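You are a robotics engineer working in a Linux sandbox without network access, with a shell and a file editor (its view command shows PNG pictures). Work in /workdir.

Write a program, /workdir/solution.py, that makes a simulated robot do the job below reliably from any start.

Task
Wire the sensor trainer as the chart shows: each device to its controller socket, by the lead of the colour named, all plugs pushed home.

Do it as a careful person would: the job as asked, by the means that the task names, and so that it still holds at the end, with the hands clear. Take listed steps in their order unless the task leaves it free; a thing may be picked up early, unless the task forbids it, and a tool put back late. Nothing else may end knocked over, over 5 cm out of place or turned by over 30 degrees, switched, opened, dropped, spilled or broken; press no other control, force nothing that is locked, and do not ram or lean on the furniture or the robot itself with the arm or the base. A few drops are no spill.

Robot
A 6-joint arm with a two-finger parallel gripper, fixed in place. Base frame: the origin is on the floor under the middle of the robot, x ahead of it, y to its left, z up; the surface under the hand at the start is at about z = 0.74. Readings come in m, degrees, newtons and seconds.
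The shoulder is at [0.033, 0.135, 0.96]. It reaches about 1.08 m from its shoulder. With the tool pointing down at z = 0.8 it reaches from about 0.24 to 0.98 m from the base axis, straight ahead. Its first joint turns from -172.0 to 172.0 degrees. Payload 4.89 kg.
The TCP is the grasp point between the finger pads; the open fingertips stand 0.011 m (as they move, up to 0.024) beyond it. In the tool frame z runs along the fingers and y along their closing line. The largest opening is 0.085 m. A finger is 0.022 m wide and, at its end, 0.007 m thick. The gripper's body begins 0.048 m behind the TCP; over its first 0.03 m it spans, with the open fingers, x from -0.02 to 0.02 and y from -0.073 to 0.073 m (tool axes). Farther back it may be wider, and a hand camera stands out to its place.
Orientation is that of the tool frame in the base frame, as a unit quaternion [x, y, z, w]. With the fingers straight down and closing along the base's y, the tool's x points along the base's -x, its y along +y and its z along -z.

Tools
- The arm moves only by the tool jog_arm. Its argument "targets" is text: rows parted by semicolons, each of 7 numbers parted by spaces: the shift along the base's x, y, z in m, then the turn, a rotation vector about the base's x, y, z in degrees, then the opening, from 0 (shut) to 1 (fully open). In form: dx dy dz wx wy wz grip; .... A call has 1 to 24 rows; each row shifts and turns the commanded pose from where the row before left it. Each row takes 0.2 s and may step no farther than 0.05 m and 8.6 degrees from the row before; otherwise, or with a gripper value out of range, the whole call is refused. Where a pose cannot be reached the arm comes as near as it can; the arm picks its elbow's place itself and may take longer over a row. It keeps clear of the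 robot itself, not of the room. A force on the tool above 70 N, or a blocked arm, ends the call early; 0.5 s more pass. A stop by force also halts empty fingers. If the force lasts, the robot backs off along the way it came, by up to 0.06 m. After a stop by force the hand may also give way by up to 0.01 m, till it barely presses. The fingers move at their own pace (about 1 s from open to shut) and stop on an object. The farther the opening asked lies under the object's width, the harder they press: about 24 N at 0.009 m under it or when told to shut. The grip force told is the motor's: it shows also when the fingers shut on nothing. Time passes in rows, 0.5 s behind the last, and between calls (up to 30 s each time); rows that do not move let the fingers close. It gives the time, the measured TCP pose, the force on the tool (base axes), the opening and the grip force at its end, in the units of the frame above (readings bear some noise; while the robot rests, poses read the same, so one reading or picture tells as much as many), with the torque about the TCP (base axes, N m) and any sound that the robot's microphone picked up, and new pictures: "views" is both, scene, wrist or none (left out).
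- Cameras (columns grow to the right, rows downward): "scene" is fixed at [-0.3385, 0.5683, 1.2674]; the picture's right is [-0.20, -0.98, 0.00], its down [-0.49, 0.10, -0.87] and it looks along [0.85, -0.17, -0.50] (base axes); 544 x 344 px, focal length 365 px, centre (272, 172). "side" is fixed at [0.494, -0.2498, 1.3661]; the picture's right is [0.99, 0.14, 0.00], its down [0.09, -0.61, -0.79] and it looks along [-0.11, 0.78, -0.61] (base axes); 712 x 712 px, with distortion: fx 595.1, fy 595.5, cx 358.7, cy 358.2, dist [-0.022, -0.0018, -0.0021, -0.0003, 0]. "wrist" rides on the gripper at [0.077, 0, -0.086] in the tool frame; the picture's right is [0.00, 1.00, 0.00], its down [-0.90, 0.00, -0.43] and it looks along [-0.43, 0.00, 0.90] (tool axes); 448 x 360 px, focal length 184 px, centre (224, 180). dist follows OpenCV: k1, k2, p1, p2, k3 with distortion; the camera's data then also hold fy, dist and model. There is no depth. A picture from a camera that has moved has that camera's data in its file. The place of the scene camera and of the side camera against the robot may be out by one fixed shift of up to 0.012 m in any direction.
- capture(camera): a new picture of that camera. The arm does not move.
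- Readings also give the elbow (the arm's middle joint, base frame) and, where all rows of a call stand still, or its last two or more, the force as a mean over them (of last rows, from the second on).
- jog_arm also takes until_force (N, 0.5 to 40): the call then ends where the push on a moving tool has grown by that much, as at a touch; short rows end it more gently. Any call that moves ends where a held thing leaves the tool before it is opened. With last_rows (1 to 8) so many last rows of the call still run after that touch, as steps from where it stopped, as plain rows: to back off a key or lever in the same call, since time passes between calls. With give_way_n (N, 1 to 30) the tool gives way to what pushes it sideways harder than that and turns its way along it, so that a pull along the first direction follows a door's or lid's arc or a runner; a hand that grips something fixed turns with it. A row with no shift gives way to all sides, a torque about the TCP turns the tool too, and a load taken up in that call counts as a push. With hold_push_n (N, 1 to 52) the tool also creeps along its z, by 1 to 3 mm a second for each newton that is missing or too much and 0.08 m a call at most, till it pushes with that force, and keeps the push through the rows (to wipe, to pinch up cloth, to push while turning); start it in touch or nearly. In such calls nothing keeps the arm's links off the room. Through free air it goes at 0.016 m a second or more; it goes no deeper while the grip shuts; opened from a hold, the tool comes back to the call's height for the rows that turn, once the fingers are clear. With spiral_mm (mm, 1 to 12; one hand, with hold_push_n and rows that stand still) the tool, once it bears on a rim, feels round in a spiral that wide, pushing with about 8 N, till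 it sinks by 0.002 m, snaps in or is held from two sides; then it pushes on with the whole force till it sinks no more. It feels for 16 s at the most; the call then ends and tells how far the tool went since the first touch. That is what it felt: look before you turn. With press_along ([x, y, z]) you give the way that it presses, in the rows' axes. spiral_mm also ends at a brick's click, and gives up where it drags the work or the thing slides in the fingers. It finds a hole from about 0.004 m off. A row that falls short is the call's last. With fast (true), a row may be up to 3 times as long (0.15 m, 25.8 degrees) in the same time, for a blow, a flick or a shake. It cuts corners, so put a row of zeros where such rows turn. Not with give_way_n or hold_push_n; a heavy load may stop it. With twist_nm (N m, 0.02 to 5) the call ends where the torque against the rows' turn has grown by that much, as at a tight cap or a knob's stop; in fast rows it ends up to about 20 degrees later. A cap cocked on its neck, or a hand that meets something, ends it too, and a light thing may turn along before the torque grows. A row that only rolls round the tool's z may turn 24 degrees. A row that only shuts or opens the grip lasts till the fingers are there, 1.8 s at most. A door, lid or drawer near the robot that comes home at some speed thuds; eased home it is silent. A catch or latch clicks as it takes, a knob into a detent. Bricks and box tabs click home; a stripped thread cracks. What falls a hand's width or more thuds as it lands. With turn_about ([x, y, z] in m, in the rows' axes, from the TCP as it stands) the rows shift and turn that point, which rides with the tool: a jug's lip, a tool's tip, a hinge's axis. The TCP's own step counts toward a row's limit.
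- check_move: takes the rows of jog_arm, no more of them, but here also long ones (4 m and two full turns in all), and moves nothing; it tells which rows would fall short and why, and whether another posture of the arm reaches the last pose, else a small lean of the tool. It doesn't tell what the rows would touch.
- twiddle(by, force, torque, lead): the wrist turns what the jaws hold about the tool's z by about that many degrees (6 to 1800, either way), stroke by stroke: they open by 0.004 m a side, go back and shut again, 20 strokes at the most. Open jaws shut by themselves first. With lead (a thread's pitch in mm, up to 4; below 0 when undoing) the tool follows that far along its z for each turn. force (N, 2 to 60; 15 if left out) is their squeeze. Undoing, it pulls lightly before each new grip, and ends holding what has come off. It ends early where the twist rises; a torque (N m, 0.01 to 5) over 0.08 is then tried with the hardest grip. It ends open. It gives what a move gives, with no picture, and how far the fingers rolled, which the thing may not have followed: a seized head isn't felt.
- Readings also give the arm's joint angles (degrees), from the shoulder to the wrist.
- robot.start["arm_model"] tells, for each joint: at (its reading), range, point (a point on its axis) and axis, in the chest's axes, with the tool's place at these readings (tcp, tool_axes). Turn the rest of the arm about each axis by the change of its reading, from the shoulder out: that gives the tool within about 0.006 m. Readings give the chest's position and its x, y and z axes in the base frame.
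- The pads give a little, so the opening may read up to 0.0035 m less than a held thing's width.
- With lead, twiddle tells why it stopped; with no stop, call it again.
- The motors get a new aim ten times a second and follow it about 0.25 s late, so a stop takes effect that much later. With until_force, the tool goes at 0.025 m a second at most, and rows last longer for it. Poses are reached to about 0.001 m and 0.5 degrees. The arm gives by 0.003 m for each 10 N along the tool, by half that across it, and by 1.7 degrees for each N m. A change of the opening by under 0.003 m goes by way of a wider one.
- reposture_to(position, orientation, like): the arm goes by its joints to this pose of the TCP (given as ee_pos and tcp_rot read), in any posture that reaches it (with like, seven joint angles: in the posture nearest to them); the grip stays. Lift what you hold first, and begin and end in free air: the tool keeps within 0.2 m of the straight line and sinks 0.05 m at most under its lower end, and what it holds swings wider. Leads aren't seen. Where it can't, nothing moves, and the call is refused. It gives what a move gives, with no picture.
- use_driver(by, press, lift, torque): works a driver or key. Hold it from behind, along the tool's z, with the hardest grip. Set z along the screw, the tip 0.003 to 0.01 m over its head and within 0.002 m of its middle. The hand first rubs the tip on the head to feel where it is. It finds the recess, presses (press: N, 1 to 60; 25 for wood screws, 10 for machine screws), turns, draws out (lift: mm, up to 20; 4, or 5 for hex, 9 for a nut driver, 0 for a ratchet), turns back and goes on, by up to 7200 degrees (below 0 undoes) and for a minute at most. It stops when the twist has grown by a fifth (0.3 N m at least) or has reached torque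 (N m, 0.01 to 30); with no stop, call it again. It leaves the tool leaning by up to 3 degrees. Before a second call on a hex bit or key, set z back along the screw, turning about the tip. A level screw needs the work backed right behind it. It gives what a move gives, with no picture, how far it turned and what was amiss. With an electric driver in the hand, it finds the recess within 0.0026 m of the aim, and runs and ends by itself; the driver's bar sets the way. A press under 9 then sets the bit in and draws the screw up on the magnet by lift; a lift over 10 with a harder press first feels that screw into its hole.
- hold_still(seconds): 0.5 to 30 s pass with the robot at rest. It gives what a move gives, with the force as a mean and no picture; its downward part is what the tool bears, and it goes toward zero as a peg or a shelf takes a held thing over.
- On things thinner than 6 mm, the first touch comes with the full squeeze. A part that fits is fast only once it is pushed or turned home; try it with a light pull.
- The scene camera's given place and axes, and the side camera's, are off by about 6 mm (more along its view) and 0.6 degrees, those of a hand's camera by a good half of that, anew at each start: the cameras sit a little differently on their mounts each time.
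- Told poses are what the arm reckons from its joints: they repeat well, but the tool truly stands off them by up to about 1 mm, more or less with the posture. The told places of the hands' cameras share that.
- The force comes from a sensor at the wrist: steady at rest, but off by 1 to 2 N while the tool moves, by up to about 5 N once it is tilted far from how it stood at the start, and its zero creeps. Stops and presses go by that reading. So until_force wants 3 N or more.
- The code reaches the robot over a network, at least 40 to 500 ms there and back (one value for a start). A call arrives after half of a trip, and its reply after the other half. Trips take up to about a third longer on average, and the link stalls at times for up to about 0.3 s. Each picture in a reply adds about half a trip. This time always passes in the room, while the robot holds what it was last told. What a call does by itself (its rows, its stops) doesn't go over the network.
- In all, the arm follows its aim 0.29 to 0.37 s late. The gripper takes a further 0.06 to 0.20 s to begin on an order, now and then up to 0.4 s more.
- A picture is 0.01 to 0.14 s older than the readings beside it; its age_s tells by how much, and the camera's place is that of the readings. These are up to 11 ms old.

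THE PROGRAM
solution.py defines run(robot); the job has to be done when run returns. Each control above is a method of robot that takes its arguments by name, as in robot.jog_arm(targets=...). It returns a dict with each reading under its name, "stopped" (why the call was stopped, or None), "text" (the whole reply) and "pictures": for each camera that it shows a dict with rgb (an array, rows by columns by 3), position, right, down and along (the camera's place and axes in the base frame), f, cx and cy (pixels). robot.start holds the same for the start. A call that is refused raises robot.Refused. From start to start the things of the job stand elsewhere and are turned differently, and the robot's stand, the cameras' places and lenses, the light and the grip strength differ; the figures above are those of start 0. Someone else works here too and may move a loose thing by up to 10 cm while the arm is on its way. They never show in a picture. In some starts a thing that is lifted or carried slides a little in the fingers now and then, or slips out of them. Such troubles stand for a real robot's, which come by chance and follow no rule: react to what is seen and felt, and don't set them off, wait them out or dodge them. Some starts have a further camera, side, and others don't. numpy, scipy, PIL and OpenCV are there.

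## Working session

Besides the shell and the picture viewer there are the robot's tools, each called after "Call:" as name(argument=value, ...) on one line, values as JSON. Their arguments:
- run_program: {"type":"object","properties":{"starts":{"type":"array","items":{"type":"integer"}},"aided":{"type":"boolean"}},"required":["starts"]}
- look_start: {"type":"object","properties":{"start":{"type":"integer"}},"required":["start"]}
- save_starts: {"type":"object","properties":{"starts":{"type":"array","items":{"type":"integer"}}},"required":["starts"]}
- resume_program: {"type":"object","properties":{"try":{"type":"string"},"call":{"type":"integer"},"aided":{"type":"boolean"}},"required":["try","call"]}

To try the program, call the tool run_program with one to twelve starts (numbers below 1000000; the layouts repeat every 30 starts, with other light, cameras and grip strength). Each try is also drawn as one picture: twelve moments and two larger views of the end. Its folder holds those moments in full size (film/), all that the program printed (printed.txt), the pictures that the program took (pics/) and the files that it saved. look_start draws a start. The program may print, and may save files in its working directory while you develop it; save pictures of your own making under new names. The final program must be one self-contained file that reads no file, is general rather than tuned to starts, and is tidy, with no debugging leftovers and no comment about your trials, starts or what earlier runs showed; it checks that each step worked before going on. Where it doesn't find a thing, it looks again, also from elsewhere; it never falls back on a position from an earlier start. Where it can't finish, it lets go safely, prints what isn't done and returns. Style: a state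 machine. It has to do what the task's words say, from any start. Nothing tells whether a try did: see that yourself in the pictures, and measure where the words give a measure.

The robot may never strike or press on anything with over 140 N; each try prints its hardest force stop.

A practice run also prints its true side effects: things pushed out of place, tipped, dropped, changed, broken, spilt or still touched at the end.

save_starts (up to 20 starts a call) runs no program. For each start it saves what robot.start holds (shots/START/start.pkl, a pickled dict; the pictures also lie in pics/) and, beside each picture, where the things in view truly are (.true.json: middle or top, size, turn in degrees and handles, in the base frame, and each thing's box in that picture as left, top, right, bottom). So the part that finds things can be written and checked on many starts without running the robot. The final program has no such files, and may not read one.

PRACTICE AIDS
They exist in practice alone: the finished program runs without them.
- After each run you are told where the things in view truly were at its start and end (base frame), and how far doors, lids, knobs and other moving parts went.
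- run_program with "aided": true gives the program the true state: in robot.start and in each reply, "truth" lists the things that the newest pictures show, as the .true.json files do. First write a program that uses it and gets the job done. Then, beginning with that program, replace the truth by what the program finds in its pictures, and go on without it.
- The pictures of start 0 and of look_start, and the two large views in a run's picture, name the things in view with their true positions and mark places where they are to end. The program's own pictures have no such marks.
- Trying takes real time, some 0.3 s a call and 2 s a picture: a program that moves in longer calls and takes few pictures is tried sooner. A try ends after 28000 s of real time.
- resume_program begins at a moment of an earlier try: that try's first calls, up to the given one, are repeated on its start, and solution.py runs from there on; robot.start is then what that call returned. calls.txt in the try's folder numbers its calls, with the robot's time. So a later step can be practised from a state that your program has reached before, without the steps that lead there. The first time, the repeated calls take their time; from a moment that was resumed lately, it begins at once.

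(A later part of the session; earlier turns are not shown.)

Call:
run_program(starts=[28824,30025,31226,32427,33628,34829,45015,57001,68008,79010], aided=false)

```text
start 28824: the program ran to its end; ended at 713 s after 299 calls; force stops 0; side effects: none; picture: runs/020_start28824/film.png
truly, at the start (base frame, m): yellow lead middle [0.387, 0.451, 0.744]; yellow plug middle [0.49, 0.518, 0.748], turned -72.0 degrees; yellow plug middle [0.511, 0.453, 0.747], turned -73.0 degrees; green lead middle [0.189, 0.683, 0.743]; green plug middle [0.281, 0.765, 0.747], turned -64.0 degrees; green plug middle [0.31, 0.704, 0.747], turned -64.0 degrees; blue lead middle [0.519, 0.354, 0.743]; blue plug middle [0.592, 0.453, 0.747], turned -52.0 degrees; blue plug middle [0.634, 0.4, 0.747], turned -52.0 degrees; red lead middle [0.401, 0.53, 0.743]; red plug middle [0.386, 0.651, 0.747], turned -9.0 degrees; red plug middle [0.453, 0.641, 0.747], turned -9.0 degrees; white lead middle [0.632, 0.205, 0.743]; white plug middle [0.684, 0.317, 0.747], turned -41.0 degrees; white plug middle [0.735, 0.272, 0.747], turned -41.0 degrees
truly, at the end (base frame, m): yellow lead middle [0.358, 0.606, 0.771]; yellow plug middle [0.35, 0.76, 0.79], turned -44.0 degrees; yellow plug middle [0.51, 0.6, 0.79], turned -45.0 degrees; green lead middle [0.411, 0.56, 0.77]; green plug middle [0.394, 0.716, 0.79], turned -45.0 degrees; green plug middle [0.569, 0.541, 0.79], turned -45.0 degrees; blue lead middle [0.387, 0.57, 0.765]; blue plug middle [0.48, 0.63, 0.79], turned -45.0 degrees; blue plug middle [0.438, 0.672, 0.79], turned -45.0 degrees; red lead middle [0.592, 0.372, 0.77]; red plug middle [0.744, 0.365, 0.79], turned -45.0 degrees; red plug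 middle [0.599, 0.511, 0.79], turned 135.0 degrees; white lead middle [0.593, 0.375, 0.771]; white plug middle [0.701, 0.409, 0.79], turned -45.0 degrees; white plug middle [0.658, 0.452, 0.79], turned -45.0 degrees; red tape gun middle [0.103, 0.872, 0.769], turned 55.0 degrees
Chart: LIGHT SENSOR to IN 2 by the yellow lead.
Chart: START BUTTON to IN 4 by the green lead.
Chart: METAL SENSOR to IN 1 by the blue lead.
Chart: SIGNAL LAMP to OUT 1 by the red lead.
Chart: BUZZER to OUT 3 by the white lead.
Lifting the green lead to lay it aside.
Lifting the yellow lead to lay it aside.
Lifting the red lead to lay it aside.
Lifting the blue lead to IN 1.
The blue plug is in IN 1.
The blue plug is in METAL SENSOR.
Lifting the white lead to BUZZER.
The white plug is in BUZZER.
The white plug is in OUT 3.
Lifting the red lead to SIGNAL LAMP.
The red plug is in SIGNAL LAMP.
The red plug is in OUT 1.
Lifting the green lead to START BUTTON.
The green plug is in START BUTTON.
The green plug is in IN 4.
Lifting the yellow lead to IN 2.
The yellow plug is in IN 2.
The yellow plug is in LIGHT SENSOR.
All leads are wired as the chart shows.

start 30025: the program ran to its end; ended at 692 s after 281 calls; force stops 0; side effects: none; picture: runs/020_start30025/film.png
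truly, at the start (base frame, m): yellow lead middle [0.566, -0.151, 0.745]; yellow plug middle [0.648, -0.063, 0.747], turned -57.0 degrees; yellow plug middle [0.685, -0.12, 0.747], turned -57.0 degrees; green lead middle [0.541, 0.233, 0.743]; green plug middle [0.664, 0.225, 0.747], turned -110.0 degrees; green plug middle [0.641, 0.161, 0.747], turned -110.0 degrees; blue lead middle [0.59, -0.143, 0.743]; blue plug middle [0.707, -0.183, 0.747], turned -125.0 degrees; blue plug middle [0.668, -0.239, 0.747], turned -125.0 degrees; red lead middle [0.527, 0.038, 0.743]; red plug middle [0.648, 0.058, 0.747], turned -97.0 degrees; red plug middle [0.64, -0.009, 0.747], turned -97.0 degrees; white lead middle [0.426, -0.26, 0.738]; white plug middle [0.542, -0.22, 0.747], turned -86.0 degrees; white plug middle [0.546, -0.287, 0.747], turned -86.0 degrees
truly, at the end (base frame, m): yellow lead middle [0.633, 0.08, 0.766]; yellow plug middle [0.735, 0.19, 0.79], turned -90.0 degrees; yellow plug middle [0.735, -0.036, 0.79], turned -90.0 degrees; green lead middle [0.637, 0.006, 0.766]; green plug middle [0.735, 0.128, 0.79], turned -90.0 degrees; green plug middle [0.735, -0.12, 0.79], turned -90.0 degrees; blue lead middle [0.622, 0.03, 0.778]; blue plug middle [0.735, 0.006, 0.79], turned -90.0 degrees; blue plug middle [0.735, 0.066, 0.79], turned 90.0 degrees; red lead middle [0.628, -0.267, 0.77]; red plug middle [0.735, -0.162, 0.79], turned -90.0 degrees; red plug middle [0.735, -0.368, 0.79], turned -89.0 degrees; white lead middle [0.62, -0.281, 0.766]; white plug middle [0.735, -0.246, 0.79], turned -90.0 degrees; white plug middle [0.735, -0.306, 0.79], turned -89.0 degrees; red tape gun middle [0.639, 0.444, 0.769], turned 10.0 degrees
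Chart: LIGHT SENSOR to IN 2 by the yellow lead.
Chart: START BUTTON to IN 4 by the green lead.
Chart: METAL SENSOR to IN 1 by the blue lead.
Chart: SIGNAL LAMP to OUT 1 by the red lead.
Chart: BUZZER to OUT 3 by the white lead.
Lifting the green lead to lay it aside.
Lifting the red lead to lay it aside.
Lifting the yellow lead to LIGHT SENSOR.
The yellow plug is in LIGHT SENSOR.
The yellow plug is in IN 2.
Lifting the blue lead to IN 1.
The blue plug is in IN 1.
The blue plug is in METAL SENSOR.
Lifting the white lead to BUZZER.
The white plug is in BUZZER.
The white plug is in OUT 3.
Lifting the green lead to START BUTTON.
The green plug is in START BUTTON.
The green plug is in IN 4.
Lifting the red lead to SIGNAL LAMP.
The red plug is in SIGNAL LAMP.
The red plug is in OUT 1.
All leads are wired as the chart shows.

start 31226: the program ran to its end; ended at 726 s after 280 calls; force stops 0; side effects: none; picture: runs/020_start31226/film.png
truly, at the start (base frame, m): yellow lead middle [0.517, 0.014, 0.743]; yellow plug middle [0.639, 0.002, 0.747], turned -112.0 degrees; yellow plug middle [0.614, -0.061, 0.747], turned -112.0 degrees; green lead middle [0.451, 0.158, 0.743]; green plug middle [0.53, 0.229, 0.747], turned -74.0 degrees; green plug middle [0.585, 0.184, 0.747], turned -70.0 degrees; blue lead middle [0.482, -0.177, 0.743]; blue plug middle [0.599, -0.139, 0.747], turned -88.0 degrees; blue plug middle [0.602, -0.207, 0.747], turned -88.0 degrees; red lead middle [0.465, 0.123, 0.745]; red plug middle [0.59, 0.13, 0.747], turned -103.0 degrees; red plug middle [0.569, 0.06, 0.747], turned -105.0 degrees; white lead middle [0.513, -0.321, 0.743]; white plug middle [0.631, -0.286, 0.747], turned -90.0 degrees; white plug middle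 [0.632, -0.354, 0.747], turned -90.0 degrees
truly, at the end (base frame, m): yellow lead middle [0.582, 0.126, 0.769]; yellow plug middle [0.685, 0.24, 0.79], turned -90.0 degrees; yellow plug middle [0.685, 0.014, 0.791], turned -90.0 degrees; green lead middle [0.585, 0.056, 0.77]; green plug middle [0.685, 0.178, 0.79], turned -90.0 degrees; green plug middle [0.685, -0.07, 0.79], turned -91.0 degrees; blue lead middle [0.577, 0.08, 0.764]; blue plug middle [0.685, 0.056, 0.79], turned -90.0 degrees; blue plug middle [0.685, 0.116, 0.79], turned -90.0 degrees; red lead middle [0.581, -0.212, 0.772]; red plug middle [0.685, -0.318, 0.79], turned -90.0 degrees; red plug middle [0.685, -0.112, 0.79], turned 91.0 degrees; white lead middle [0.579, -0.206, 0.771]; white plug middle [0.685, -0.256, 0.79], turned -90.0 degrees; white plug middle [0.685, -0.196, 0.79], turned -90.0 degrees; red tape gun middle [0.589, 0.494, 0.769], turned 10.0 degrees
Chart: LIGHT SENSOR to IN 2 by the yellow lead.
Chart: START BUTTON to IN 4 by the green lead.
Chart: METAL SENSOR to IN 1 by the blue lead.
Chart: SIGNAL LAMP to OUT 1 by the red lead.
Chart: BUZZER to OUT 3 by the white lead.
Lifting the yellow lead to lay it aside.
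Lifting the red lead to lay it aside.
Lifting the blue lead to IN 1.
The blue plug is in IN 1.
The blue plug is in METAL SENSOR.
Lifting the white lead to BUZZER.
The white plug is in BUZZER.
The white plug is in OUT 3.
Lifting the red lead to SIGNAL LAMP.
The red plug is in SIGNAL LAMP.
The red plug is in OUT 1.
Lifting the green lead to START BUTTON.
The green plug is in START BUTTON.
The green plug is in IN 4.
Lifting the yellow lead to IN 2.
The yellow plug is in IN 2.
The yellow plug is in LIGHT SENSOR.
All leads are wired as the chart shows.

start 32427: the program ran to its end; ended at 796 s after 286 calls; force stops 0; side effects: none; picture: runs/020_start32427/film.png
truly, at the start (base frame, m): yellow lead middle [0.535, -0.011, 0.743]; yellow plug middle [0.652, 0.026, 0.747], turned -88.0 degrees; yellow plug middle [0.654, -0.042, 0.747], turned -88.0 degrees; green lead middle [0.552, 0.295, 0.743]; green plug middle [0.668, 0.335, 0.747], turned -87.0 degrees; green plug middle [0.672, 0.267, 0.747], turned -87.0 degrees; blue lead middle [0.541, -0.147, 0.743]; blue plug middle [0.654, -0.102, 0.747], turned -82.0 degrees; blue plug middle [0.664, -0.169, 0.747], turned -82.0 degrees; red lead middle [0.49, 0.171, 0.743]; red plug middle [0.613, 0.162, 0.747], turned -110.0 degrees; red plug middle [0.589, 0.098, 0.747], turned -110.0 degrees; white lead middle [0.398, -0.213, 0.741]; white plug middle [0.519, -0.193, 0.747], turned -97.0 degrees; white plug middle [0.511, -0.26, 0.747], turned -97.0 degrees; red tape gun middle [0.589, 0.544, 0.769], turned 10.0 degrees
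truly, at the end (base frame, m): yellow lead middle [0.581, 0.18, 0.773]; yellow plug middle [0.685, 0.29, 0.79], turned -90.0 degrees; yellow plug middle [0.685, 0.064, 0.791], turned -91.0 degrees; green lead middle [0.587, 0.099, 0.779]; green plug middle [0.685, -0.02, 0.79], turned 90.0 degrees; green plug middle [0.685, 0.228, 0.79], turned -90.0 degrees; blue lead middle [0.577, 0.13, 0.766]; blue plug middle [0.685, 0.106, 0.79], turned -90.0 degrees; blue plug middle [0.685, 0.166, 0.79], turned -90.0 degrees; red lead middle [0.586, -0.16, 0.774]; red plug middle [0.685, -0.268, 0.79], turned -90.0 degrees; red plug middle [0.685, -0.062, 0.79], turned 92.0 degrees; white lead middle [0.57, -0.181, 0.767]; white plug middle [0.685, -0.146, 0.79], turned -90.0 degrees; white plug middle [0.685, -0.206, 0.79], turned -90.0 degrees; red tape gun middle [0.589, 0.544, 0.769], turned 10.0 degrees
Chart: LIGHT SENSOR to IN 2 by the yellow lead.
Chart: START BUTTON to IN 4 by the green lead.
Chart: METAL SENSOR to IN 1 by the blue lead.
Chart: SIGNAL LAMP to OUT 1 by the red lead.
Chart: BUZZER to OUT 3 by the white lead.
Lifting the red lead to lay it aside.
Lifting the blue lead to IN 1.
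The blue plug is in IN 1.
The blue plug is in METAL SENSOR.
Lifting the white lead to BUZZER.
The white plug is in BUZZER.
The white plug is in OUT 3.
Lifting the green lead to lay it aside.
Lifting the yellow lead to LIGHT SENSOR.
The yellow plug is in LIGHT SENSOR.
The yellow plug is in IN 2.
Lifting the green lead to START BUTTON.
The green plug is in START BUTTON.
The green plug is in IN 4.
Lifting the red lead to SIGNAL LAMP.
The red plug is in SIGNAL LAMP.
The red plug is in OUT 1.
All leads are wired as the chart shows.

start 33628: the program ran to its end; ended at 886 s after 299 calls; force stops 0; side effects: none; picture: runs/020_start33628/film.png
truly, at the start (base frame, m): yellow lead middle [0.482, 0.033, 0.743]; yellow plug middle [0.6, 0.069, 0.748], turned -88.0 degrees; yellow plug middle [0.6, 0.002, 0.747], turned -89.0 degrees; green lead middle [0.519, 0.417, 0.743]; green plug middle [0.632, 0.369, 0.747], turned -129.0 degrees; green plug middle [0.589, 0.316, 0.747], turned -129.0 degrees; blue lead middle [0.556, -0.038, 0.746]; blue plug middle [0.671, 0.002, 0.747], turned -91.0 degrees; blue plug middle [0.67, -0.066, 0.747], turned -91.0 degrees; red lead middle [0.564, 0.04, 0.744]; red plug middle [0.64, 0.137, 0.747], turned -54.0 degrees; red plug middle [0.679, 0.082, 0.747], turned -54.0 degrees; white lead middle [0.428, -0.058, 0.743]; white plug middle [0.553, -0.077, 0.747], turned -111.0 degrees; white plug middle [0.519, -0.135, 0.747], turned -115.0 degrees; wiring chart middle [0.949, 0.017, 0.873], turned -90.0 degrees
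truly, at the end (base frame, m): yellow lead middle [0.584, 0.237, 0.783]; yellow plug middle [0.685, 0.114, 0.79], turned -90.0 degrees; yellow plug middle [0.685, 0.34, 0.79], turned 90.0 degrees; green lead middle [0.586, 0.156, 0.772]; green plug middle [0.685, 0.278, 0.79], turned -91.0 degrees; green plug middle [0.685, 0.03, 0.79], turned -90.0 degrees; blue lead middle [0.575, 0.191, 0.766]; blue plug middle [0.685, 0.156, 0.79], turned 90.0 degrees; blue plug middle [0.685, 0.216, 0.79], turned 90.0 degrees; red lead middle [0.583, -0.109, 0.776]; red plug middle [0.685, -0.218, 0.79], turned -90.0 degrees; red plug middle [0.685, -0.012, 0.79], turned 91.0 degrees; white lead middle [0.57, -0.128, 0.765]; white plug middle [0.685, -0.096, 0.79], turned -90.0 degrees; white plug middle [0.685, -0.156, 0.79], turned -90.0 degrees; red tape gun middle [0.589, 0.594, 0.769], turned 10.0 degrees
Chart: LIGHT SENSOR to IN 2 by the yellow lead.
Chart: START BUTTON to IN 4 by the green lead.
Chart: METAL SENSOR to IN 1 by the blue lead.
Chart: SIGNAL LAMP to OUT 1 by the red lead.
Chart: BUZZER to OUT 3 by the white lead.
Lifting the blue lead to lay it aside.
Lifting the white lead to BUZZER.
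The white plug is in BUZZER.
The white plug is in OUT 3.
Lifting the green lead to lay it aside.
Lifting the yellow lead to lay it aside.
Lifting the red lead to SIGNAL LAMP.
The red plug is in SIGNAL LAMP.
The red plug is in OUT 1.
Lifting the blue lead to IN 1.
The blue plug is in IN 1.
The blue plug is in METAL SENSOR.
Lifting the green lead to START BUTTON.
The green plug is in START BUTTON.
The green plug is in IN 4.
Lifting the yellow lead to IN 2.
The yellow plug is in IN 2.
The yellow plug is in LIGHT SENSOR.
All leads are wired as the chart shows.

start 34829: the program ran to its end; ended at 747 s after 298 calls; force stops 0; side effects: none; picture: runs/020_start34829/film.png
truly, at the start (base frame, m): yellow lead middle [0.597, -0.131, 0.743]; yellow plug middle [0.687, -0.047, 0.747], turned -63.0 degrees; yellow plug middle [0.718, -0.107, 0.747], turned -63.0 degrees; green lead middle [0.64, 0.145, 0.744]; green plug middle [0.758, 0.198, 0.747], turned -80.0 degrees; green plug middle [0.756, 0.132, 0.747], turned -79.0 degrees; blue lead middle [0.629, -0.292, 0.743]; blue plug middle [0.721, -0.21, 0.747], turned -64.0 degrees; blue plug middle [0.751, -0.271, 0.747], turned -64.0 degrees; red lead middle [0.631, 0.072, 0.744]; red plug middle [0.747, 0.083, 0.747], turned -104.0 degrees; red plug middle [0.747, 0.015, 0.747], turned -100.0 degrees; white lead middle [0.645, -0.404, 0.743]; white plug middle [0.754, -0.348, 0.747], turned -79.0 degrees; white plug middle [0.767, -0.414, 0.747], turned -79.0 degrees; red tape gun middle [0.689, 0.444, 0.769], turned 10.0 degrees
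truly, at the end (base frame, m): yellow lead middle [0.681, 0.076, 0.77]; yellow plug middle [0.785, 0.19, 0.79], turned -89.0 degrees; yellow plug middle [0.785, -0.036, 0.79], turned -90.0 degrees; green lead middle [0.686, 0.006, 0.77]; green plug middle [0.785, 0.128, 0.79], turned -90.0 degrees; green plug middle [0.785, -0.12, 0.79], turned -90.0 degrees; blue lead middle [0.677, 0.029, 0.764]; blue plug middle [0.785, 0.006, 0.79], turned -90.0 degrees; blue plug middle [0.785, 0.066, 0.79], turned -90.0 degrees; red lead middle [0.682, -0.262, 0.771]; red plug middle [0.785, -0.368, 0.79], turned -90.0 degrees; red plug middle [0.785, -0.162, 0.79], turned 91.0 degrees; white lead middle [0.68, -0.255, 0.77]; white plug middle [0.785, -0.306, 0.79], turned -90.0 degrees; white plug middle [0.785, -0.246, 0.79], turned -90.0 degrees; red tape gun middle [0.689, 0.444, 0.769], turned 10.0 degrees
Chart: LIGHT SENSOR to IN 2 by the yellow lead.
Chart: START BUTTON to IN 4 by the green lead.
Chart: METAL SENSOR to IN 1 by the blue lead.
Chart: SIGNAL LAMP to OUT 1 by the red lead.
Chart: BUZZER to OUT 3 by the white lead.
Lifting the yellow lead to lay it aside.
Lifting the red lead to lay it aside.
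Lifting the green lead to lay it aside.
Lifting the blue lead to IN 1.
The blue plug is in IN 1.
The blue plug is in METAL SENSOR.
Lifting the white lead to BUZZER.
The white plug is in BUZZER.
The white plug is in OUT 3.
Lifting the red lead to SIGNAL LAMP.
The red plug is in SIGNAL LAMP.
The red plug is in OUT 1.
Lifting the green lead to START BUTTON.
The green plug is in START BUTTON.
The green plug is in IN 4.
Lifting the yellow lead to IN 2.
The yellow plug is in IN 2.
The yellow plug is in LIGHT SENSOR.
All leads are wired as the chart shows.

start 45015: the program ran to its end; ended at 664 s after 280 calls; force stops 0; side effects: none; picture: runs/020_start45015/film.png
truly, at the start (base frame, m): yellow lead middle [0.581, -0.105, 0.743]; yellow plug middle [0.698, -0.067, 0.747], turned -88.0 degrees; yellow plug middle [0.7, -0.135, 0.747], turned -88.0 degrees; green lead middle [0.636, 0.209, 0.743]; green plug middle [0.752, 0.251, 0.747], turned -86.0 degrees; green plug middle [0.756, 0.183, 0.747], turned -86.0 degrees; blue lead middle [0.585, -0.22, 0.743]; blue plug middle [0.706, -0.196, 0.747], turned -94.0 degrees; blue plug middle [0.7, -0.263, 0.747], turned -94.0 degrees; red lead middle [0.636, 0.095, 0.743]; red plug middle [0.757, 0.115, 0.747], turned -97.0 degrees; red plug middle [0.749, 0.047, 0.747], turned -97.0 degrees; white lead middle [0.653, -0.373, 0.743]; white plug middle [0.776, -0.363, 0.747], turned -101.0 degrees; white plug middle [0.762, -0.429, 0.747], turned -101.0 degrees
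truly, at the end (base frame, m): yellow lead middle [0.681, 0.077, 0.77]; yellow plug middle [0.785, 0.19, 0.79], turned -89.0 degrees; yellow plug middle [0.785, -0.036, 0.79], turned -90.0 degrees; green lead middle [0.686, 0.006, 0.77]; green plug middle [0.785, 0.128, 0.79], turned -90.0 degrees; green plug middle [0.785, -0.12, 0.79], turned -90.0 degrees; blue lead middle [0.677, 0.029, 0.765]; blue plug middle [0.785, 0.006, 0.79], turned -90.0 degrees; blue plug middle [0.785, 0.066, 0.79], turned -90.0 degrees; red lead middle [0.68, -0.26, 0.773]; red plug middle [0.785, -0.368, 0.79], turned -90.0 degrees; red plug middle [0.785, -0.162, 0.79], turned 90.0 degrees; white lead middle [0.67, -0.28, 0.766]; white plug middle [0.785, -0.246, 0.79], turned -89.0 degrees; white plug middle [0.785, -0.306, 0.79], turned -90.0 degrees; red tape gun middle [0.689, 0.444, 0.769], turned 10.0 degrees
Chart: LIGHT SENSOR to IN 2 by the yellow lead.
Chart: START BUTTON to IN 4 by the green lead.
Chart: METAL SENSOR to IN 1 by the blue lead.
Chart: SIGNAL LAMP to OUT 1 by the red lead.
Chart: BUZZER to OUT 3 by the white lead.
Lifting the yellow lead to lay it aside.
Lifting the red lead to lay it aside.
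Lifting the blue lead to IN 1.
The blue plug is in IN 1.
The blue plug is in METAL SENSOR.
Lifting the white lead to BUZZER.
The white plug is in BUZZER.
The white plug is in OUT 3.
Lifting the red lead to SIGNAL LAMP.
The red plug is in SIGNAL LAMP.
The red plug is in OUT 1.
Lifting the green lead to START BUTTON.
The green plug is in START BUTTON.
The green plug is in IN 4.
Lifting the yellow lead to IN 2.
The yellow plug is in IN 2.
The yellow plug is in LIGHT SENSOR.
All leads are wired as the chart shows.

start 57001: the program ran to its end; ended at 677 s after 262 calls; force stops 0; side effects: none; picture: runs/020_start57001/film.png
truly, at the start (base frame, m): yellow lead middle [0.455, -0.397, 0.743]; yellow plug middle [0.544, -0.483, 0.747], turned -150.0 degrees; yellow plug middle [0.484, -0.517, 0.747], turned -150.0 degrees; green lead middle [0.673, -0.136, 0.743]; green plug middle [0.729, -0.245, 0.747], turned -169.0 degrees; green plug middle [0.663, -0.259, 0.747], turned -169.0 degrees; blue lead middle [0.241, -0.509, 0.743]; blue plug middle [0.364, -0.518, 0.747], turned -111.0 degrees; blue plug middle [0.34, -0.582, 0.747], turned -110.0 degrees; red lead middle [0.376, -0.284, 0.743]; red plug middle [0.467, -0.367, 0.747], turned -148.0 degrees; red plug middle [0.409, -0.403, 0.747], turned -149.0 degrees; white lead middle [0.176, -0.532, 0.745]; white plug middle [0.276, -0.601, 0.747], turned -136.0 degrees; white plug middle [0.227, -0.644, 0.747], turned -142.0 degrees
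truly, at the end (base frame, m): yellow lead middle [0.573, -0.32, 0.772]; yellow plug middle [0.725, -0.315, 0.79], turned -135.0 degrees; yellow plug middle [0.565, -0.474, 0.791], turned -136.0 degrees; green lead middle [0.52, -0.38, 0.779]; green plug middle [0.505, -0.534, 0.79], turned 45.0 degrees; green plug middle [0.681, -0.358, 0.791], turned -134.0 degrees; blue lead middle [0.537, -0.349, 0.765]; blue plug middle [0.594, -0.445, 0.79], turned -135.0 degrees; blue plug middle [0.637, -0.402, 0.79], turned -135.0 degrees; red lead middle [0.327, -0.561, 0.77]; red plug middle [0.476, -0.563, 0.79], turned -135.0 degrees; red plug middle [0.33, -0.709, 0.79], turned -135.0 degrees; white lead middle [0.312, -0.565, 0.765]; white plug middle [0.416, -0.623, 0.79], turned -135.0 degrees; white plug middle [0.374, -0.665, 0.79], turned -135.0 degrees; red tape gun middle [0.836, -0.067, 0.769], turned -35.0 degrees
Chart: LIGHT SENSOR to IN 2 by the yellow lead.
Chart: START BUTTON to IN 4 by the green lead.
Chart: METAL SENSOR to IN 1 by the blue lead.
Chart: SIGNAL LAMP to OUT 1 by the red lead.
Chart: BUZZER to OUT 3 by the white lead.
Lifting the blue lead to IN 1.
The blue plug is in IN 1.
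The blue plug is in METAL SENSOR.
Lifting the white lead to BUZZER.
The white plug is in BUZZER.
The white plug is in OUT 3.
Lifting the red lead to SIGNAL LAMP.
The red plug is in SIGNAL LAMP.
The red plug is in OUT 1.
Lifting the green lead to lay it aside.
Lifting the yellow lead to LIGHT SENSOR.
The yellow plug is in LIGHT SENSOR.
The yellow plug is in IN 2.
Lifting the green lead to START BUTTON.
The green plug is in START BUTTON.
The green plug is in IN 4.
All leads are wired as the chart shows.

start 68008: the program ran to its end; ended at 818 s after 298 calls; force stops 0; side effects: none; picture: runs/020_start68008/film.png
truly, at the start (base frame, m): yellow lead middle [0.482, 0.033, 0.743]; yellow plug middle [0.6, 0.069, 0.748], turned -88.0 degrees; yellow plug middle [0.6, 0.002, 0.747], turned -89.0 degrees; green lead middle [0.519, 0.417, 0.743]; green plug middle [0.632, 0.369, 0.747], turned -129.0 degrees; green plug middle [0.589, 0.316, 0.747], turned -129.0 degrees; blue lead middle [0.557, -0.038, 0.746]; blue plug middle [0.671, 0.002, 0.747], turned -91.0 degrees; blue plug middle [0.67, -0.066, 0.747], turned -91.0 degrees; red lead middle [0.564, 0.04, 0.744]; red plug middle [0.64, 0.138, 0.747], turned -54.0 degrees; red plug middle [0.679, 0.082, 0.747], turned -54.0 degrees; white lead middle [0.428, -0.058, 0.743]; white plug middle [0.553, -0.077, 0.747], turned -111.0 degrees; white plug middle [0.519, -0.135, 0.747], turned -115.0 degrees
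truly, at the end (base frame, m): yellow lead middle [0.582, 0.221, 0.771]; yellow plug middle [0.685, 0.34, 0.79], turned -90.0 degrees; yellow plug middle [0.685, 0.114, 0.79], turned -90.0 degrees; green lead middle [0.59, 0.152, 0.769]; green plug middle [0.685, 0.03, 0.79], turned 88.0 degrees; green plug middle [0.685, 0.278, 0.79], turned -90.0 degrees; blue lead middle [0.583, 0.189, 0.766]; blue plug middle [0.685, 0.216, 0.79], turned 90.0 degrees; blue plug middle [0.685, 0.156, 0.789], turned 89.0 degrees; red lead middle [0.583, -0.109, 0.775]; red plug middle [0.685, -0.218, 0.79], turned -90.0 degrees; red plug middle [0.685, -0.012, 0.79], turned 91.0 degrees; white lead middle [0.57, -0.129, 0.766]; white plug middle [0.685, -0.096, 0.79], turned -90.0 degrees; white plug middle [0.685, -0.156, 0.79], turned -90.0 degrees; red tape gun middle [0.589, 0.594, 0.769], turned 10.0 degrees
Chart: LIGHT SENSOR to IN 2 by the yellow lead.
Chart: START BUTTON to IN 4 by the green lead.
Chart: METAL SENSOR to IN 1 by the blue lead.
Chart: SIGNAL LAMP to OUT 1 by the red lead.
Chart: BUZZER to OUT 3 by the white lead.
Lifting the green lead to lay it aside.
Lifting the blue lead to lay it aside.
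Lifting the white lead to BUZZER.
The white plug is in BUZZER.
The white plug is in OUT 3.
Lifting the yellow lead to lay it aside.
Lifting the red lead to SIGNAL LAMP.
The red plug is in SIGNAL LAMP.
The red plug is in OUT 1.
Lifting the blue lead to IN 1.
The blue plug is in IN 1.
The blue plug is in METAL SENSOR.
Lifting the green lead to START BUTTON.
The green plug is in START BUTTON.
The green plug is in IN 4.
Lifting the yellow lead to IN 2.
The yellow plug is in IN 2.
The yellow plug is in LIGHT SENSOR.
All leads are wired as the chart shows.

start 79010: the program ran to its end; ended at 739 s after 282 calls; force stops 0; side effects: none; picture: runs/020_start79010/film.png
truly, at the start (base frame, m): yellow lead middle [0.727, -0.15, 0.743]; yellow plug middle [0.815, -0.064, 0.747], turned -62.0 degrees; yellow plug middle [0.848, -0.124, 0.747], turned -62.0 degrees; green lead middle [0.692, 0.235, 0.743]; green plug middle [0.814, 0.223, 0.747], turned -112.0 degrees; green plug middle [0.789, 0.16, 0.747], turned -112.0 degrees; blue lead middle [0.734, -0.251, 0.743]; blue plug middle [0.833, -0.177, 0.747], turned -69.0 degrees; blue plug middle [0.857, -0.241, 0.747], turned -69.0 degrees; red lead middle [0.749, 0.018, 0.743]; red plug middle [0.86, 0.071, 0.747], turned -81.0 degrees; red plug middle [0.871, 0.004, 0.747], turned -81.0 degrees; white lead middle [0.697, -0.362, 0.743]; white plug middle [0.818, -0.34, 0.747], turned -95.0 degrees; white plug middle [0.812, -0.407, 0.747], turned -95.0 degrees
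truly, at the end (base frame, m): yellow lead middle [0.783, 0.082, 0.775]; yellow plug middle [0.885, -0.036, 0.79], turned -91.0 degrees; yellow plug middle [0.885, 0.19, 0.79], turned 90.0 degrees; green lead middle [0.785, 0.005, 0.771]; green plug middle [0.885, 0.128, 0.79], turned -90.0 degrees; green plug middle [0.885, -0.12, 0.79], turned -90.0 degrees; blue lead middle [0.77, 0.044, 0.765]; blue plug middle [0.885, 0.066, 0.79], turned -90.0 degrees; blue plug middle [0.885, 0.006, 0.79], turned -90.0 degrees; red lead middle [0.778, -0.265, 0.769]; red plug middle [0.885, -0.162, 0.79], turned -90.0 degrees; red plug middle [0.885, -0.368, 0.79], turned -91.0 degrees; white lead middle [0.777, -0.281, 0.765]; white plug middle [0.885, -0.306, 0.79], turned -90.0 degrees; white plug middle [0.885, -0.246, 0.79], turned -91.0 degrees; wiring chart middle [1.12, 0.019, 0.873], turned -80.0 degrees
Chart: LIGHT SENSOR to IN 2 by the yellow lead.
Chart: START BUTTON to IN 4 by the green lead.
Chart: METAL SENSOR to IN 1 by the blue lead.
Chart: SIGNAL LAMP to OUT 1 by the red lead.
Chart: BUZZER to OUT 3 by the white lead.
Lifting the red lead to lay it aside.
Lifting the blue lead to IN 1.
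The blue plug is in IN 1.
The blue plug is in METAL SENSOR.
Lifting the yellow lead to lay it aside.
Lifting the green lead to START BUTTON.
The green plug is in START BUTTON.
The green plug is in IN 4.
Lifting the yellow lead to IN 2.
The yellow plug is in IN 2.
The yellow plug is in LIGHT SENSOR.
Lifting the white lead to BUZZER.
The white plug is in BUZZER.
The white plug is in OUT 3.
Lifting the red lead to SIGNAL LAMP.
The red plug is in SIGNAL LAMP.
The red plug is in OUT 1.
All leads are wired as the chart shows.
```

View /workdir/runs/019_start18015/film.png

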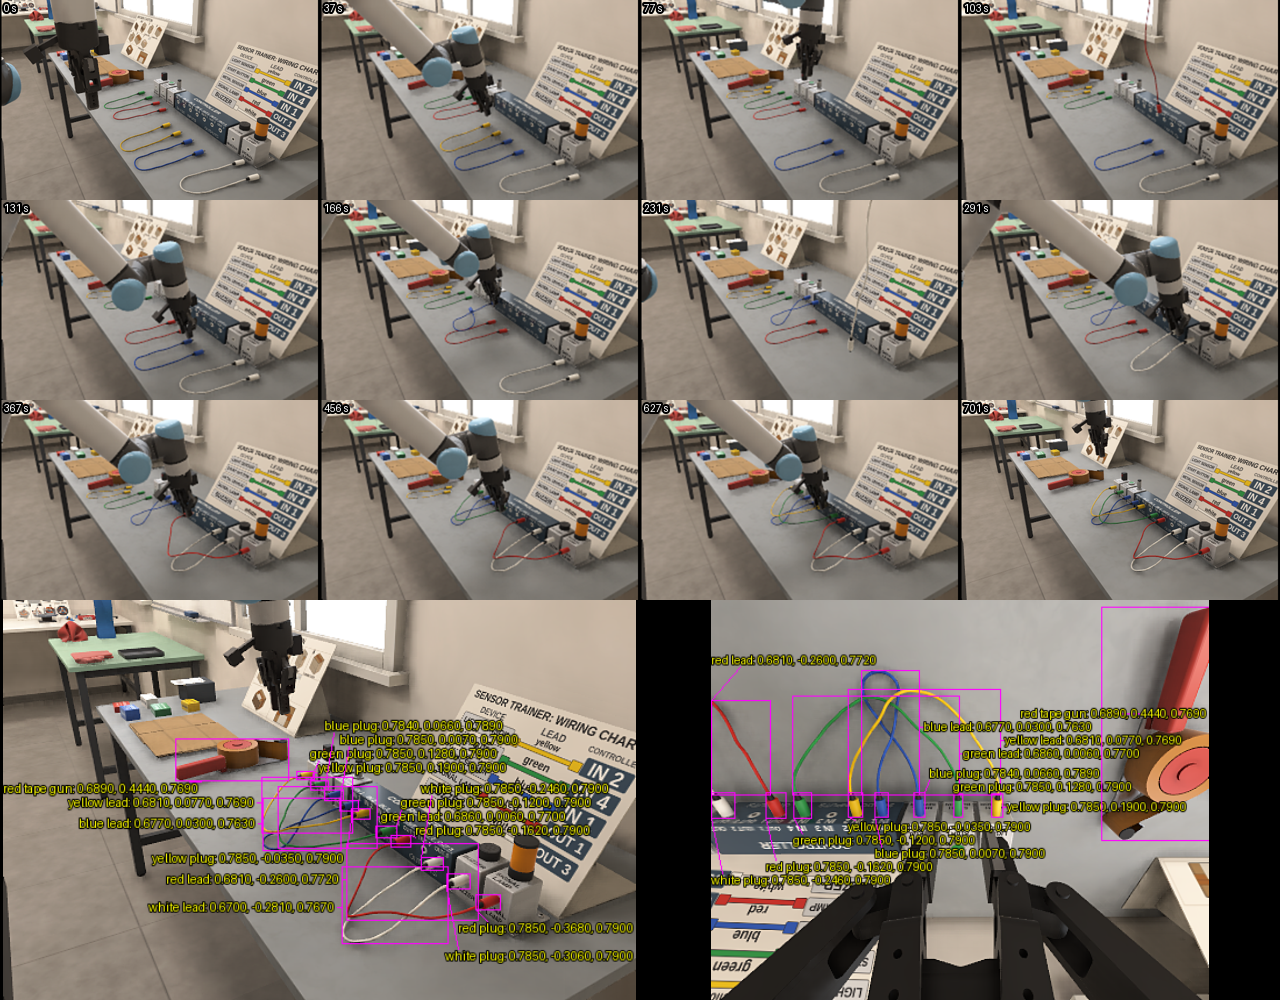

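```bash
cd /workdir && md5sum solution.py && python3 -m py_compile solution.py && echo compiled; grep -nE "truth|open\(|pickle|imwrite|\.save\(|debug|TODO|trial|start [0-9]|np\.load|import " solution.py; echo ---; cat runs/018_*/printed.txt runs/019_*/printed.txt runs/020_*/printed.txt | sed -E 's/(yellow|green|blue|red|white)/COLOUR/g; s/(LIGHT SENSOR|START BUTTON|METAL SENSOR|SIGNAL LAMP|BUZZER|IN [0-9]|OUT [0-9])/SOCKET/g' | sort | uniq -c
```

```text
148bcfd64c3ccf726a56ce72500639fb  solution.py
compiled
7:import heapq
8:from collections import Counter
9:from dataclasses import dataclass
10:from functools import lru_cache
11:from itertools import combinations, count
13:import cv2
14:import numpy as np
15:from PIL import Image, ImageDraw, ImageFont
16:from scipy.optimize import least_squares
17:from scipy.spatial.transform import Rotation
---
     34 All leads are wiCOLOUR as the chart shows.
    170 Chart: SOCKET to SOCKET by the COLOUR lead.
    170 Lifting the COLOUR lead to SOCKET.
     75 Lifting the COLOUR lead to lay it aside.
    340 The COLOUR plug is in SOCKET.
```

```bash
cd /workdir && sed -n 900,1307p solution.py
```

```text
    # Helpers

    def again(self, what, limit):
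        """Counts one more try at something; False once the limit is used up."""
        self.tries[what] += 1
        return self.tries[what] <= limit

    def camera_pose(self, right, deep, high, turn=0.0, tilt=0.0):
        """The hand's pose that puts its camera at this place."""
        yaw = self.trainer.yaw + turn
        return self.trainer.point(right, deep, high) - tool_axes(yaw, tilt) @ CAMERA_ON_TOOL, yaw, tilt

    def lead_view(self, *poses):
        return LeadView(self.arm.picture(*poses), self.mount, self.trainer)

    def raised(self, place, high=TRAVEL_HEIGHT):
        """The place, lifted to at least this height above the bench."""
        return place + UP * max(self.trainer.bench + high - place[2], 0.0)

    def let_go(self):
        self.arm.move(opening=GRASP_OPENING, rest=1)
        self.arm.move(self.arm.place + UP * 0.04, self.raised(self.arm.place))

    def mishap(self, what):
        print(f"The {self.errand.plug.colour} plug {what}.")
        self.mishaps.append(self.errand.plug)

    def can_take(self, plug):
        """Whether a loose plug is in reach, lies under no seated one and hasn't given trouble here twice."""
        right, deep, _ = self.trainer.local(plug.place)
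        covered = deep > -0.06 and any(abs(right - SOCKETS[name]) < 0.02 for name in self.seated)
        return not covered and grasp_tilt(plug, self.trainer) is not None and plug.count_in(self.mishaps) < 2

    def forget_mishaps(self, colour):
        self.mishaps = [plug for plug in self.mishaps if plug.colour != colour]

    def spot_by(self, colour, socket):
        """A clear spot in front of one of a lead's sockets, on its own side of the other, and how poor it is."""
        own, other = (SOCKETS[name] for name in sorted(self.chart[colour], key=lambda name: name != socket))
        side = np.sign(own - other)
        return self.survey.clear_spot(colour, own, -0.10, sorted((other + side * 0.05, other + side * 0.28)))

    def wiring_errand(self, plug):
        """Lift the lead by this plug and lay the other one down by the socket that has more room."""
        near, far = sorted(self.chart[plug.colour], key=lambda name: self.spot_by(plug.colour, name)[1])
        return Errand(plug, far, self.spot_by(plug.colour, far)[0], self.spot_by(plug.colour, near)[0])

    def parking_errand(self, plug, lane):
        """Lift the lead by this plug and lay it down in a narrow loop, out of the way."""
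        self.times_parked[plug.colour] += 1
        spots = [self.survey.clear_spot(plug.colour, lane + side * 0.03, -0.07,
                                        sorted((lane + side * 0.02, lane + side * 0.05)))[0]
                 for side in ((-1, 1) if lane < 0 else (1, -1))]
        return Errand(plug, None, *spots)

    def plug_at(self, socket):
        place = self.trainer.point(SOCKETS[socket], SEATED_DEEP, SOCKET_HEIGHT)
        return Plug(self.seated[socket], place, self.trainer.yaw, 1.0)

    def grip_seated(self, plug):
        """Close the fingers on a plug that stands in its socket; True if they hold it."""
        arm = self.arm
        low = grasp_place(plug, PLUGGING_TILT) + UP * 0.001
        arm.move((self.raised(low), self.trainer.yaw, PLUGGING_TILT), low + UP * 0.035, opening=GRASP_OPENING)
        if arm.move(low, step=0.005, until_force=5):
            arm.move(opening=0.0, rest=1)
        return arm.holds_plug_alone

    def push_in(self, **search):
        self.arm.move(rest=16, hold_push_n=self.PLUGGING_FORCE, press_along=self.trainer.inward.tolist(), **search)

    # States: getting to know the place

    def find_trainer(self):
        """A rough place from the fixed camera, or failing that from a look around with the hand's camera."""
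        first = not self.tries["find trainer"]
        if not self.again("find trainer", 4):
            return self.give_up
        start = self.robot.start
        self.arm.move(self.arm.place + UP * max(start["ee_pos"][2] - self.arm.place[2], 0.0))
        picture = (start if first else self.robot.capture(camera="scene"))["pictures"]["scene"]
        self.trainer, score = search_trainer(View(picture), BENCH_GUESS)
        if score < 0.5 or not first:
            for yaw in (-50.0, 0.0, 50.0):
                place = heading(yaw) * 0.45 + UP * start["ee_pos"][2]
                trainer, match = search_trainer(View(self.arm.picture((place, yaw, 25.0))), BENCH_GUESS)
                if match > score:
                    self.trainer, score = trainer, match
        return self.measure_trainer if score > 0.45 else self.find_trainer

    def measure_trainer(self):
        """The exact place, and the hand camera's mount, from the sockets seen from four sides."""
        back = 0.03 * (self.tries["find trainer"] - 1)
        picture = self.arm.picture(self.camera_pose(-0.03, -0.23 - back, 0.27 + back, tilt=30))
        trainer = align_with_holes(View(picture), search_trainer(View(picture), BENCH_GUESS)[0])
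        sightings = [(picture, find_sockets(View(picture), trainer))]
        if len(sightings[0][1]) < 7:
            return self.find_trainer
        self.trainer, self.mount, misfit = fit_trainer(sightings, trainer)
        for pose in ((-0.16, -0.14, 0.17, -30, 30), (0.10, -0.14, 0.17, 30, 30), (0.0, -0.12, 0.24, 0, 0)):
            picture = self.arm.picture(self.camera_pose(*pose))
            found = find_sockets(View(picture, self.mount), self.trainer)
            if found:
                sightings.append((picture, found))
                self.trainer, self.mount, misfit = fit_trainer(sightings, self.trainer)
        if sum(len(found) for _, found in sightings) < 20 or misfit > 0.5:
            return self.find_trainer
        return self.read_chart

    def read_chart(self):
        """Read the chart, from one place after another until it is clear."""
        for place in self.CHART_VIEWS:
            view = View(self.arm.picture(self.camera_pose(*place, tilt=55)), self.mount)
            self.chart = Chart(view, self.trainer).read()
            if self.chart:
                for colour, (device, terminal) in self.chart.items():
                    print(f"Chart: {device} to {terminal} by the {colour} lead.")
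                return self.look_over_bench
        return self.give_up

    def look_over_bench(self):
        """Map the leads; after a look that missed a plug, from other places."""
        if self.unsure or len(self.seated) == 2 * len(self.chart):
            return self.inspect_sockets
        shift = (0.0, 0.05, -0.05, 0.09)[self.tries["missing plug"] % 4]
        rights = [-0.33 + shift, -0.06 + shift, 0.21 + shift]
        if self.trainer.local(self.arm.place)[0] > rights[1]:
            rights.reverse()
        self.arm.opening = GRASP_OPENING
        views = [self.lead_view(self.camera_pose(right, -0.165 - abs(shift) / 2, 0.32 + abs(shift) / 2, tilt=-5))
                 for right in rights]
        self.survey = Survey(views, self.trainer, self.seated)
        return self.choose_errand

    def choose_errand(self):
        """Finish a lead that is half wired; else lift the lead that the planner names."""
        if not self.again("errand", self.MOST_ERRANDS):
            return self.give_up
        for colour, sockets in self.chart.items():
            if sum(name in self.seated for name in sockets) == 1:
                return self.choose_for_half_wired(colour, *sorted(sockets, key=lambda name: name in self.seated))
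        planner = Planner(self.survey, self.chart, self.seated, self.mishaps, self.times_parked)
        if not planner.leads:
            return self.choose_for_hidden
        plug, goal = planner.next_move()
        if not self.can_take(plug):
            self.errand = Errand(plug, None)
            return self.pull_free
        self.errand = self.wiring_errand(plug) if goal == Planner.WIRED else self.parking_errand(plug, goal)
        print(f"Lifting the {plug.colour} lead to {self.errand.socket or 'lay it aside'}.")
        return self.pick_up

    def choose_for_half_wired(self, colour, empty, filled):
        """Take the loose plug; if it is not to be had, start the lead afresh from its seated one."""
        for plug in self.survey.loose[colour]:
            if self.can_take(plug):
                self.errand = Errand(plug, empty, self.spot_by(colour, empty)[0])
                return self.pick_up
        if self.again(("loose plug", colour), 1):
            self.tries["missing plug"] += 1
            self.unsure = True
            return self.look_over_bench
        del self.tries["loose plug", colour]
        self.forget_mishaps(colour)
        self.errand = self.wiring_errand(self.plug_at(filled))
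        print(f"Unplugging the {colour} lead to lay it out anew.")
        return self.unplug

    def choose_for_hidden(self):
        """No plug of the leads that are left is in sight: look from elsewhere, and now and then shift a cable."""
        if not self.again("missing plug", 12):
            return self.give_up
        if self.tries["missing plug"] % 3:
            return self.look_over_bench
        colour = next(colour for colour in self.chart if colour not in self.seated.values())
        self.errand = Errand(Plug(colour, self.survey.middle(colour), self.trainer.yaw, 0.0), None)
        return self.pull_free

    # States: handling a plug

    def pick_up(self):
        """Go over the plug and look at it from close by, until it is where it was thought to be."""
        arm, errand, plug = self.arm, self.errand, self.errand.plug
        for look in range(4):
            errand.tilt = grasp_tilt(plug, self.trainer)
            if errand.tilt is None:
                break
            above = grasp_place(plug, errand.tilt) + UP * 0.055
            poses = [(above, plug.yaw, errand.tilt)]
            if not arm.is_near(above, plug.yaw):
                poses[:0] = self.raised(arm.place), (self.raised(above), plug.yaw, errand.tilt)
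            elif look and plug.is_like(errand.plug):
                errand.plug = plug
                return self.grip
            errand.plug = plug
            plug = self.lead_view(*poses).plug_near(plug)
            if plug is None:
                break
        self.mishap("is not where it seemed to be, or out of reach")
        arm.move(self.raised(arm.place))
        return self.look_over_bench

    def grip(self):
        """Feel for the bench beside the plug and close the fingers on it."""
        arm, errand = self.arm, self.errand
        low = grasp_place(errand.plug, errand.tilt)
        arm.move((low + UP * 0.03, errand.plug.yaw, errand.tilt), step=0.015)
        if arm.move(low + UP * 0.008, step=0.005, until_force=5):
            arm.move(low - UP * 0.005, step=0.002, until_force=4)
        too_high = arm.tcp[2] - low[2]
        if too_high < 0.0065:
            for lift in (0.0012, 0.003):
                arm.move(arm.place + UP * lift, opening=GRASP_OPENING)
                arm.move(opening=0.0, rest=1)
                if arm.holds_plug_alone or not arm.holds_plug or too_high > 0.002:
                    break
        if not arm.holds_plug_alone:
            self.mishap("could not be gripped")
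            self.let_go()
            return self.look_over_bench
        errand.drop = arm.tcp[2] - self.trainer.bench - LYING_HEIGHT
        if errand.tilt < PLUGGING_TILT:
            errand.socket = None
        return self.lift_lead if errand.mate_spot else self.carry

    def pull_free(self):
        """Take the cable behind a plug that the fingers can't get at, and lay that end on free bench."""
        arm, trainer, plug = self.arm, self.trainer, self.errand.plug
        hold = self.survey.cable_hold(plug)
        if hold is None:
            return self.look_over_bench
        print(f"Drawing the {plug.colour} lead into the open by its cable.")
        self.forget_mishaps(plug.colour)
        right, deep, _ = trainer.local(plug.place)
        spot, _ = self.survey.clear_spot(None, right, deep - 0.03, (max(right - 0.1, -0.44), min(right + 0.1, 0.3)))
        tilt = grasp_tilt(hold, trainer)
        low = grasp_place(hold, tilt)
        goal = low + trainer.point(*spot, PLUG_RADIUS) - plug.place
        arm.move(self.raised(arm.place), (self.raised(low), hold.yaw, tilt), low + UP * 0.05, opening=CABLE_OPENING)
        arm.move(low - UP * 0.004, step=0.004, until_force=4)
        arm.move(arm.place + UP * 0.001)
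        arm.move(opening=0.0, rest=1)
        if arm.move(low + UP * 0.05, goal + UP * 0.05, step=0.005, until_force=self.SNAG_FORCE):
            arm.move(goal + UP * 0.004, step=0.004, until_force=4)
        self.unsure = bool(self.seated)
        self.let_go()
        return self.look_over_bench

    def unplug(self):
        """Draw a seated plug out of its socket."""
        arm, trainer, errand = self.arm, self.trainer, self.errand
        if not self.grip_seated(errand.plug):
            self.unsure = True
            self.let_go()
            return self.look_over_bench
        errand.drop = arm.tcp[2] - errand.plug.place[2]
        arm.move(arm.place - trainer.inward * 0.04, step=0.005)
        if not arm.holds_plug:
            return self.recover
        self.seated = {name: colour for name, colour in self.seated.items() if colour != errand.plug.colour}
        return self.lift_lead

    def lift_lead(self):
        """Raise the plug until the whole lead hangs free."""
        arm, trainer, plug = self.arm, self.trainer, self.errand.plug
        middle = self.survey.middle(plug.colour)
        ends = [other.place for other in self.survey.loose[plug.colour]] or [middle]
        mate = max(ends, key=lambda place: np.linalg.norm(place - plug.place))
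        (right, deep, _), (mate_right, mate_deep, _) = trainer.local(np.array([middle, mate]))
        guard = {"until_force": self.SNAG_FORCE} if self.seated and self.survey.touches_others(plug.colour) else {}
        low = trainer.point(right, np.clip(deep + 0.04, -0.2, -0.08), 0.25)
        high = trainer.point(mate_right, np.clip(mate_deep, -0.17, -0.1), HANGING_HEIGHT)
        free = (arm.move(arm.place + UP * 0.07, (low, trainer.yaw, 30.0), step=0.025, **guard)
                and arm.move((high, trainer.yaw, 50.0), step=0.025, **guard))
        return self.lay_mate if free and arm.holds_plug else self.recover

    def lay_mate(self):
        """Lower the hanging plug onto its spot and tip it over so that it points at the trainer."""
        arm, trainer, errand = self.arm, self.trainer, self.errand
        right, deep = errand.mate_spot
        goal = SOCKETS[errand.socket] if errand.socket else errand.rest_spot[0]
        laid = (arm.move(trainer.point(right, deep + 0.04, HANGING_HEIGHT), step=0.03, rest=10)
                and arm.move(trainer.point(right, deep + 0.06, 0.46),
                             (trainer.point(right, deep + 0.01, 0.41), trainer.yaw, 45.0),
                             (trainer.point(right, deep - 0.05, 0.33), trainer.yaw, 35.0),
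                             (trainer.point((2 * right + goal) / 3, deep - 0.04, 0.22), trainer.yaw, 25.0),
                             (trainer.point(goal, -0.10, 0.12), trainer.yaw, max(errand.tilt, 0.0)), step=0.015))
        if not (laid and arm.holds_plug):
            return self.recover
        return self.plug_in if errand.socket else self.set_down

    def carry(self):
        """Take a plug, whose mate is in its socket, to the front of its own."""
        arm, trainer, errand = self.arm, self.trainer, self.errand
        goal = SOCKETS[errand.socket] if errand.socket else errand.rest_spot[0]
        right, deep, _ = trainer.local(arm.place)
        free = arm.move(arm.place + UP * 0.03, trainer.point(right, min(deep, -0.08), 0.09),
                        (trainer.point(goal, -0.08, 0.11), trainer.yaw, max(errand.tilt, 0.0)),
                        step=0.005, until_force=self.SNAG_FORCE)
        if not (free and arm.holds_plug):
            return self.recover
        return self.plug_in if errand.socket else self.set_down

    def plug_in(self):
        """Push the pin into the socket. If it doesn't snap, feel for the hole, then raise the plug's nose."""
        arm, trainer, errand = self.arm, self.trainer, self.errand
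        for lean in self.LEANS:
            tilt = errand.tilt + lean
            if tilt > self.MOST_PLUGGING_TILT:
                break
            touch = trainer.socket(errand.socket) - tool_axes(trainer.yaw, tilt) @ errand.pin_on_tool(lean)
            if not arm.move((touch - trainer.inward * 0.03 + UP * 0.01, trainer.yaw, tilt),
                            touch - trainer.inward * 0.014, step=0.015, rest=2):
                return self.recover
            for search in ({}, {"spiral_mm": 8}):
                arm.sounds = ""
                if arm.holds_plug:
                    arm.move(touch + trainer.inward * 0.019, step=0.002, until_force=5)
                if not arm.holds_plug:
                    return self.recover
                self.push_in(**search)
                if "snap" in arm.sounds:
                    self.seated[errand.socket] = errand.plug.colour
                    self.to_press.add(errand.socket)
                    print(f"The {errand.plug.colour} plug is in {errand.socket}.")
                    self.let_go()
                    return self.look_over_bench
                arm.move(arm.place - trainer.inward * 0.015, touch - trainer.inward * 0.014, step=0.005)
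        self.mishap("did not go in")
        return self.set_down

    def set_down(self):
        """Lay the held plug on its spot, pointing at the trainer."""
        arm, trainer, errand = self.arm, self.trainer, self.errand
        low = trainer.point(errand.rest_spot[0], errand.rest_spot[1] - 0.01, LYING_HEIGHT + errand.drop)
        while trainer.is_hit_by(low + HAND_OUTLINE @ tool_axes(trainer.yaw, errand.tilt).T):
            low = low - trainer.inward * 0.01
        if arm.holds_plug:
            arm.move((self.raised(low, 0.10), trainer.yaw, errand.tilt), low + UP * 0.03, step=0.015)
        if arm.holds_plug:
            arm.move(low - UP * 0.003, step=0.004, until_force=4)
        self.let_go()
        return self.look_over_bench

    def recover(self):
        """After a move with a plug in hand was stopped: put the plug back, unless it has slipped out."""
        self.arm.move(rest=3)
        self.unsure = bool(self.seated)
        if self.arm.holds_plug:
            self.mishap("met resistance on its way")
            right, deep, _ = self.trainer.local(self.errand.plug.place)
            self.errand.rest_spot = (right, np.clip(deep, -0.22, -0.07))
            return self.set_down
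        print(f"The {self.errand.plug.colour} plug slipped out of the fingers.")
        self.let_go()
        return self.look_over_bench

    # States: checking and ending

    def inspect_sockets(self):
        """Check by eye that the plugs are still in their sockets and that none stands out."""
        views = [self.lead_view(self.camera_pose(right, -0.09, 0.22, tilt=5)) for right in (0.17, -0.05, -0.25)]
        for socket, colour in list(self.seated.items()):
            plug = max((view.seated_plug(colour, socket) for view in views), key=lambda plug: plug.score)
            if plug.score < 0.3:
                print(f"The {colour} plug has come out of {socket}.")
                del self.seated[socket]
            elif self.trainer.local(plug.place)[1] < SEATED_DEEP - 0.0025 and self.again(("press", socket), 2):
                self.to_press.add(socket)
        self.to_press &= set(self.seated)
        self.unsure = False
        if len(self.seated) < 2 * len(self.chart):
            return self.look_over_bench
        return self.press_home if self.to_press else self.finish

    def press_home(self):
        """Go along the row and push the plugs once more."""
        socket = min(self.to_press, key=SOCKETS.get)
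        self.to_press.remove(socket)
        if self.grip_seated(self.plug_at(socket)):
            self.push_in()
        else:
            print(f"The plug in {socket} could not be gripped for a last push.")
        self.let_go()
        return self.press_home if self.to_press else self.inspect_sockets

    def finish(self):
        self.arm.move(self.raised(self.arm.place - self.trainer.inward * 0.1, 0.25))
        print("All leads are wired as the chart shows.")
        return None

    def give_up(self):
        """Put down what is held, lift the hand clear and tell what is missing."""
        if self.arm.holds_plug and self.errand.rest_spot:
            self.set_down()
        self.arm.move(opening=GRASP_OPENING, rest=1)
        self.arm.move(self.arm.place + UP * 0.05)
        if self.chart:
            print("Not done:", ", ".join(f"the {colour} lead into {name}" for colour, names in self.chart.items()
                                         for name in names if name not in self.seated) or "the last check")
        else:
            print("Not done: no lead is wired, since the trainer or its chart could not be made out.")
        return None


def run(robot):
    Job(robot).run()
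```

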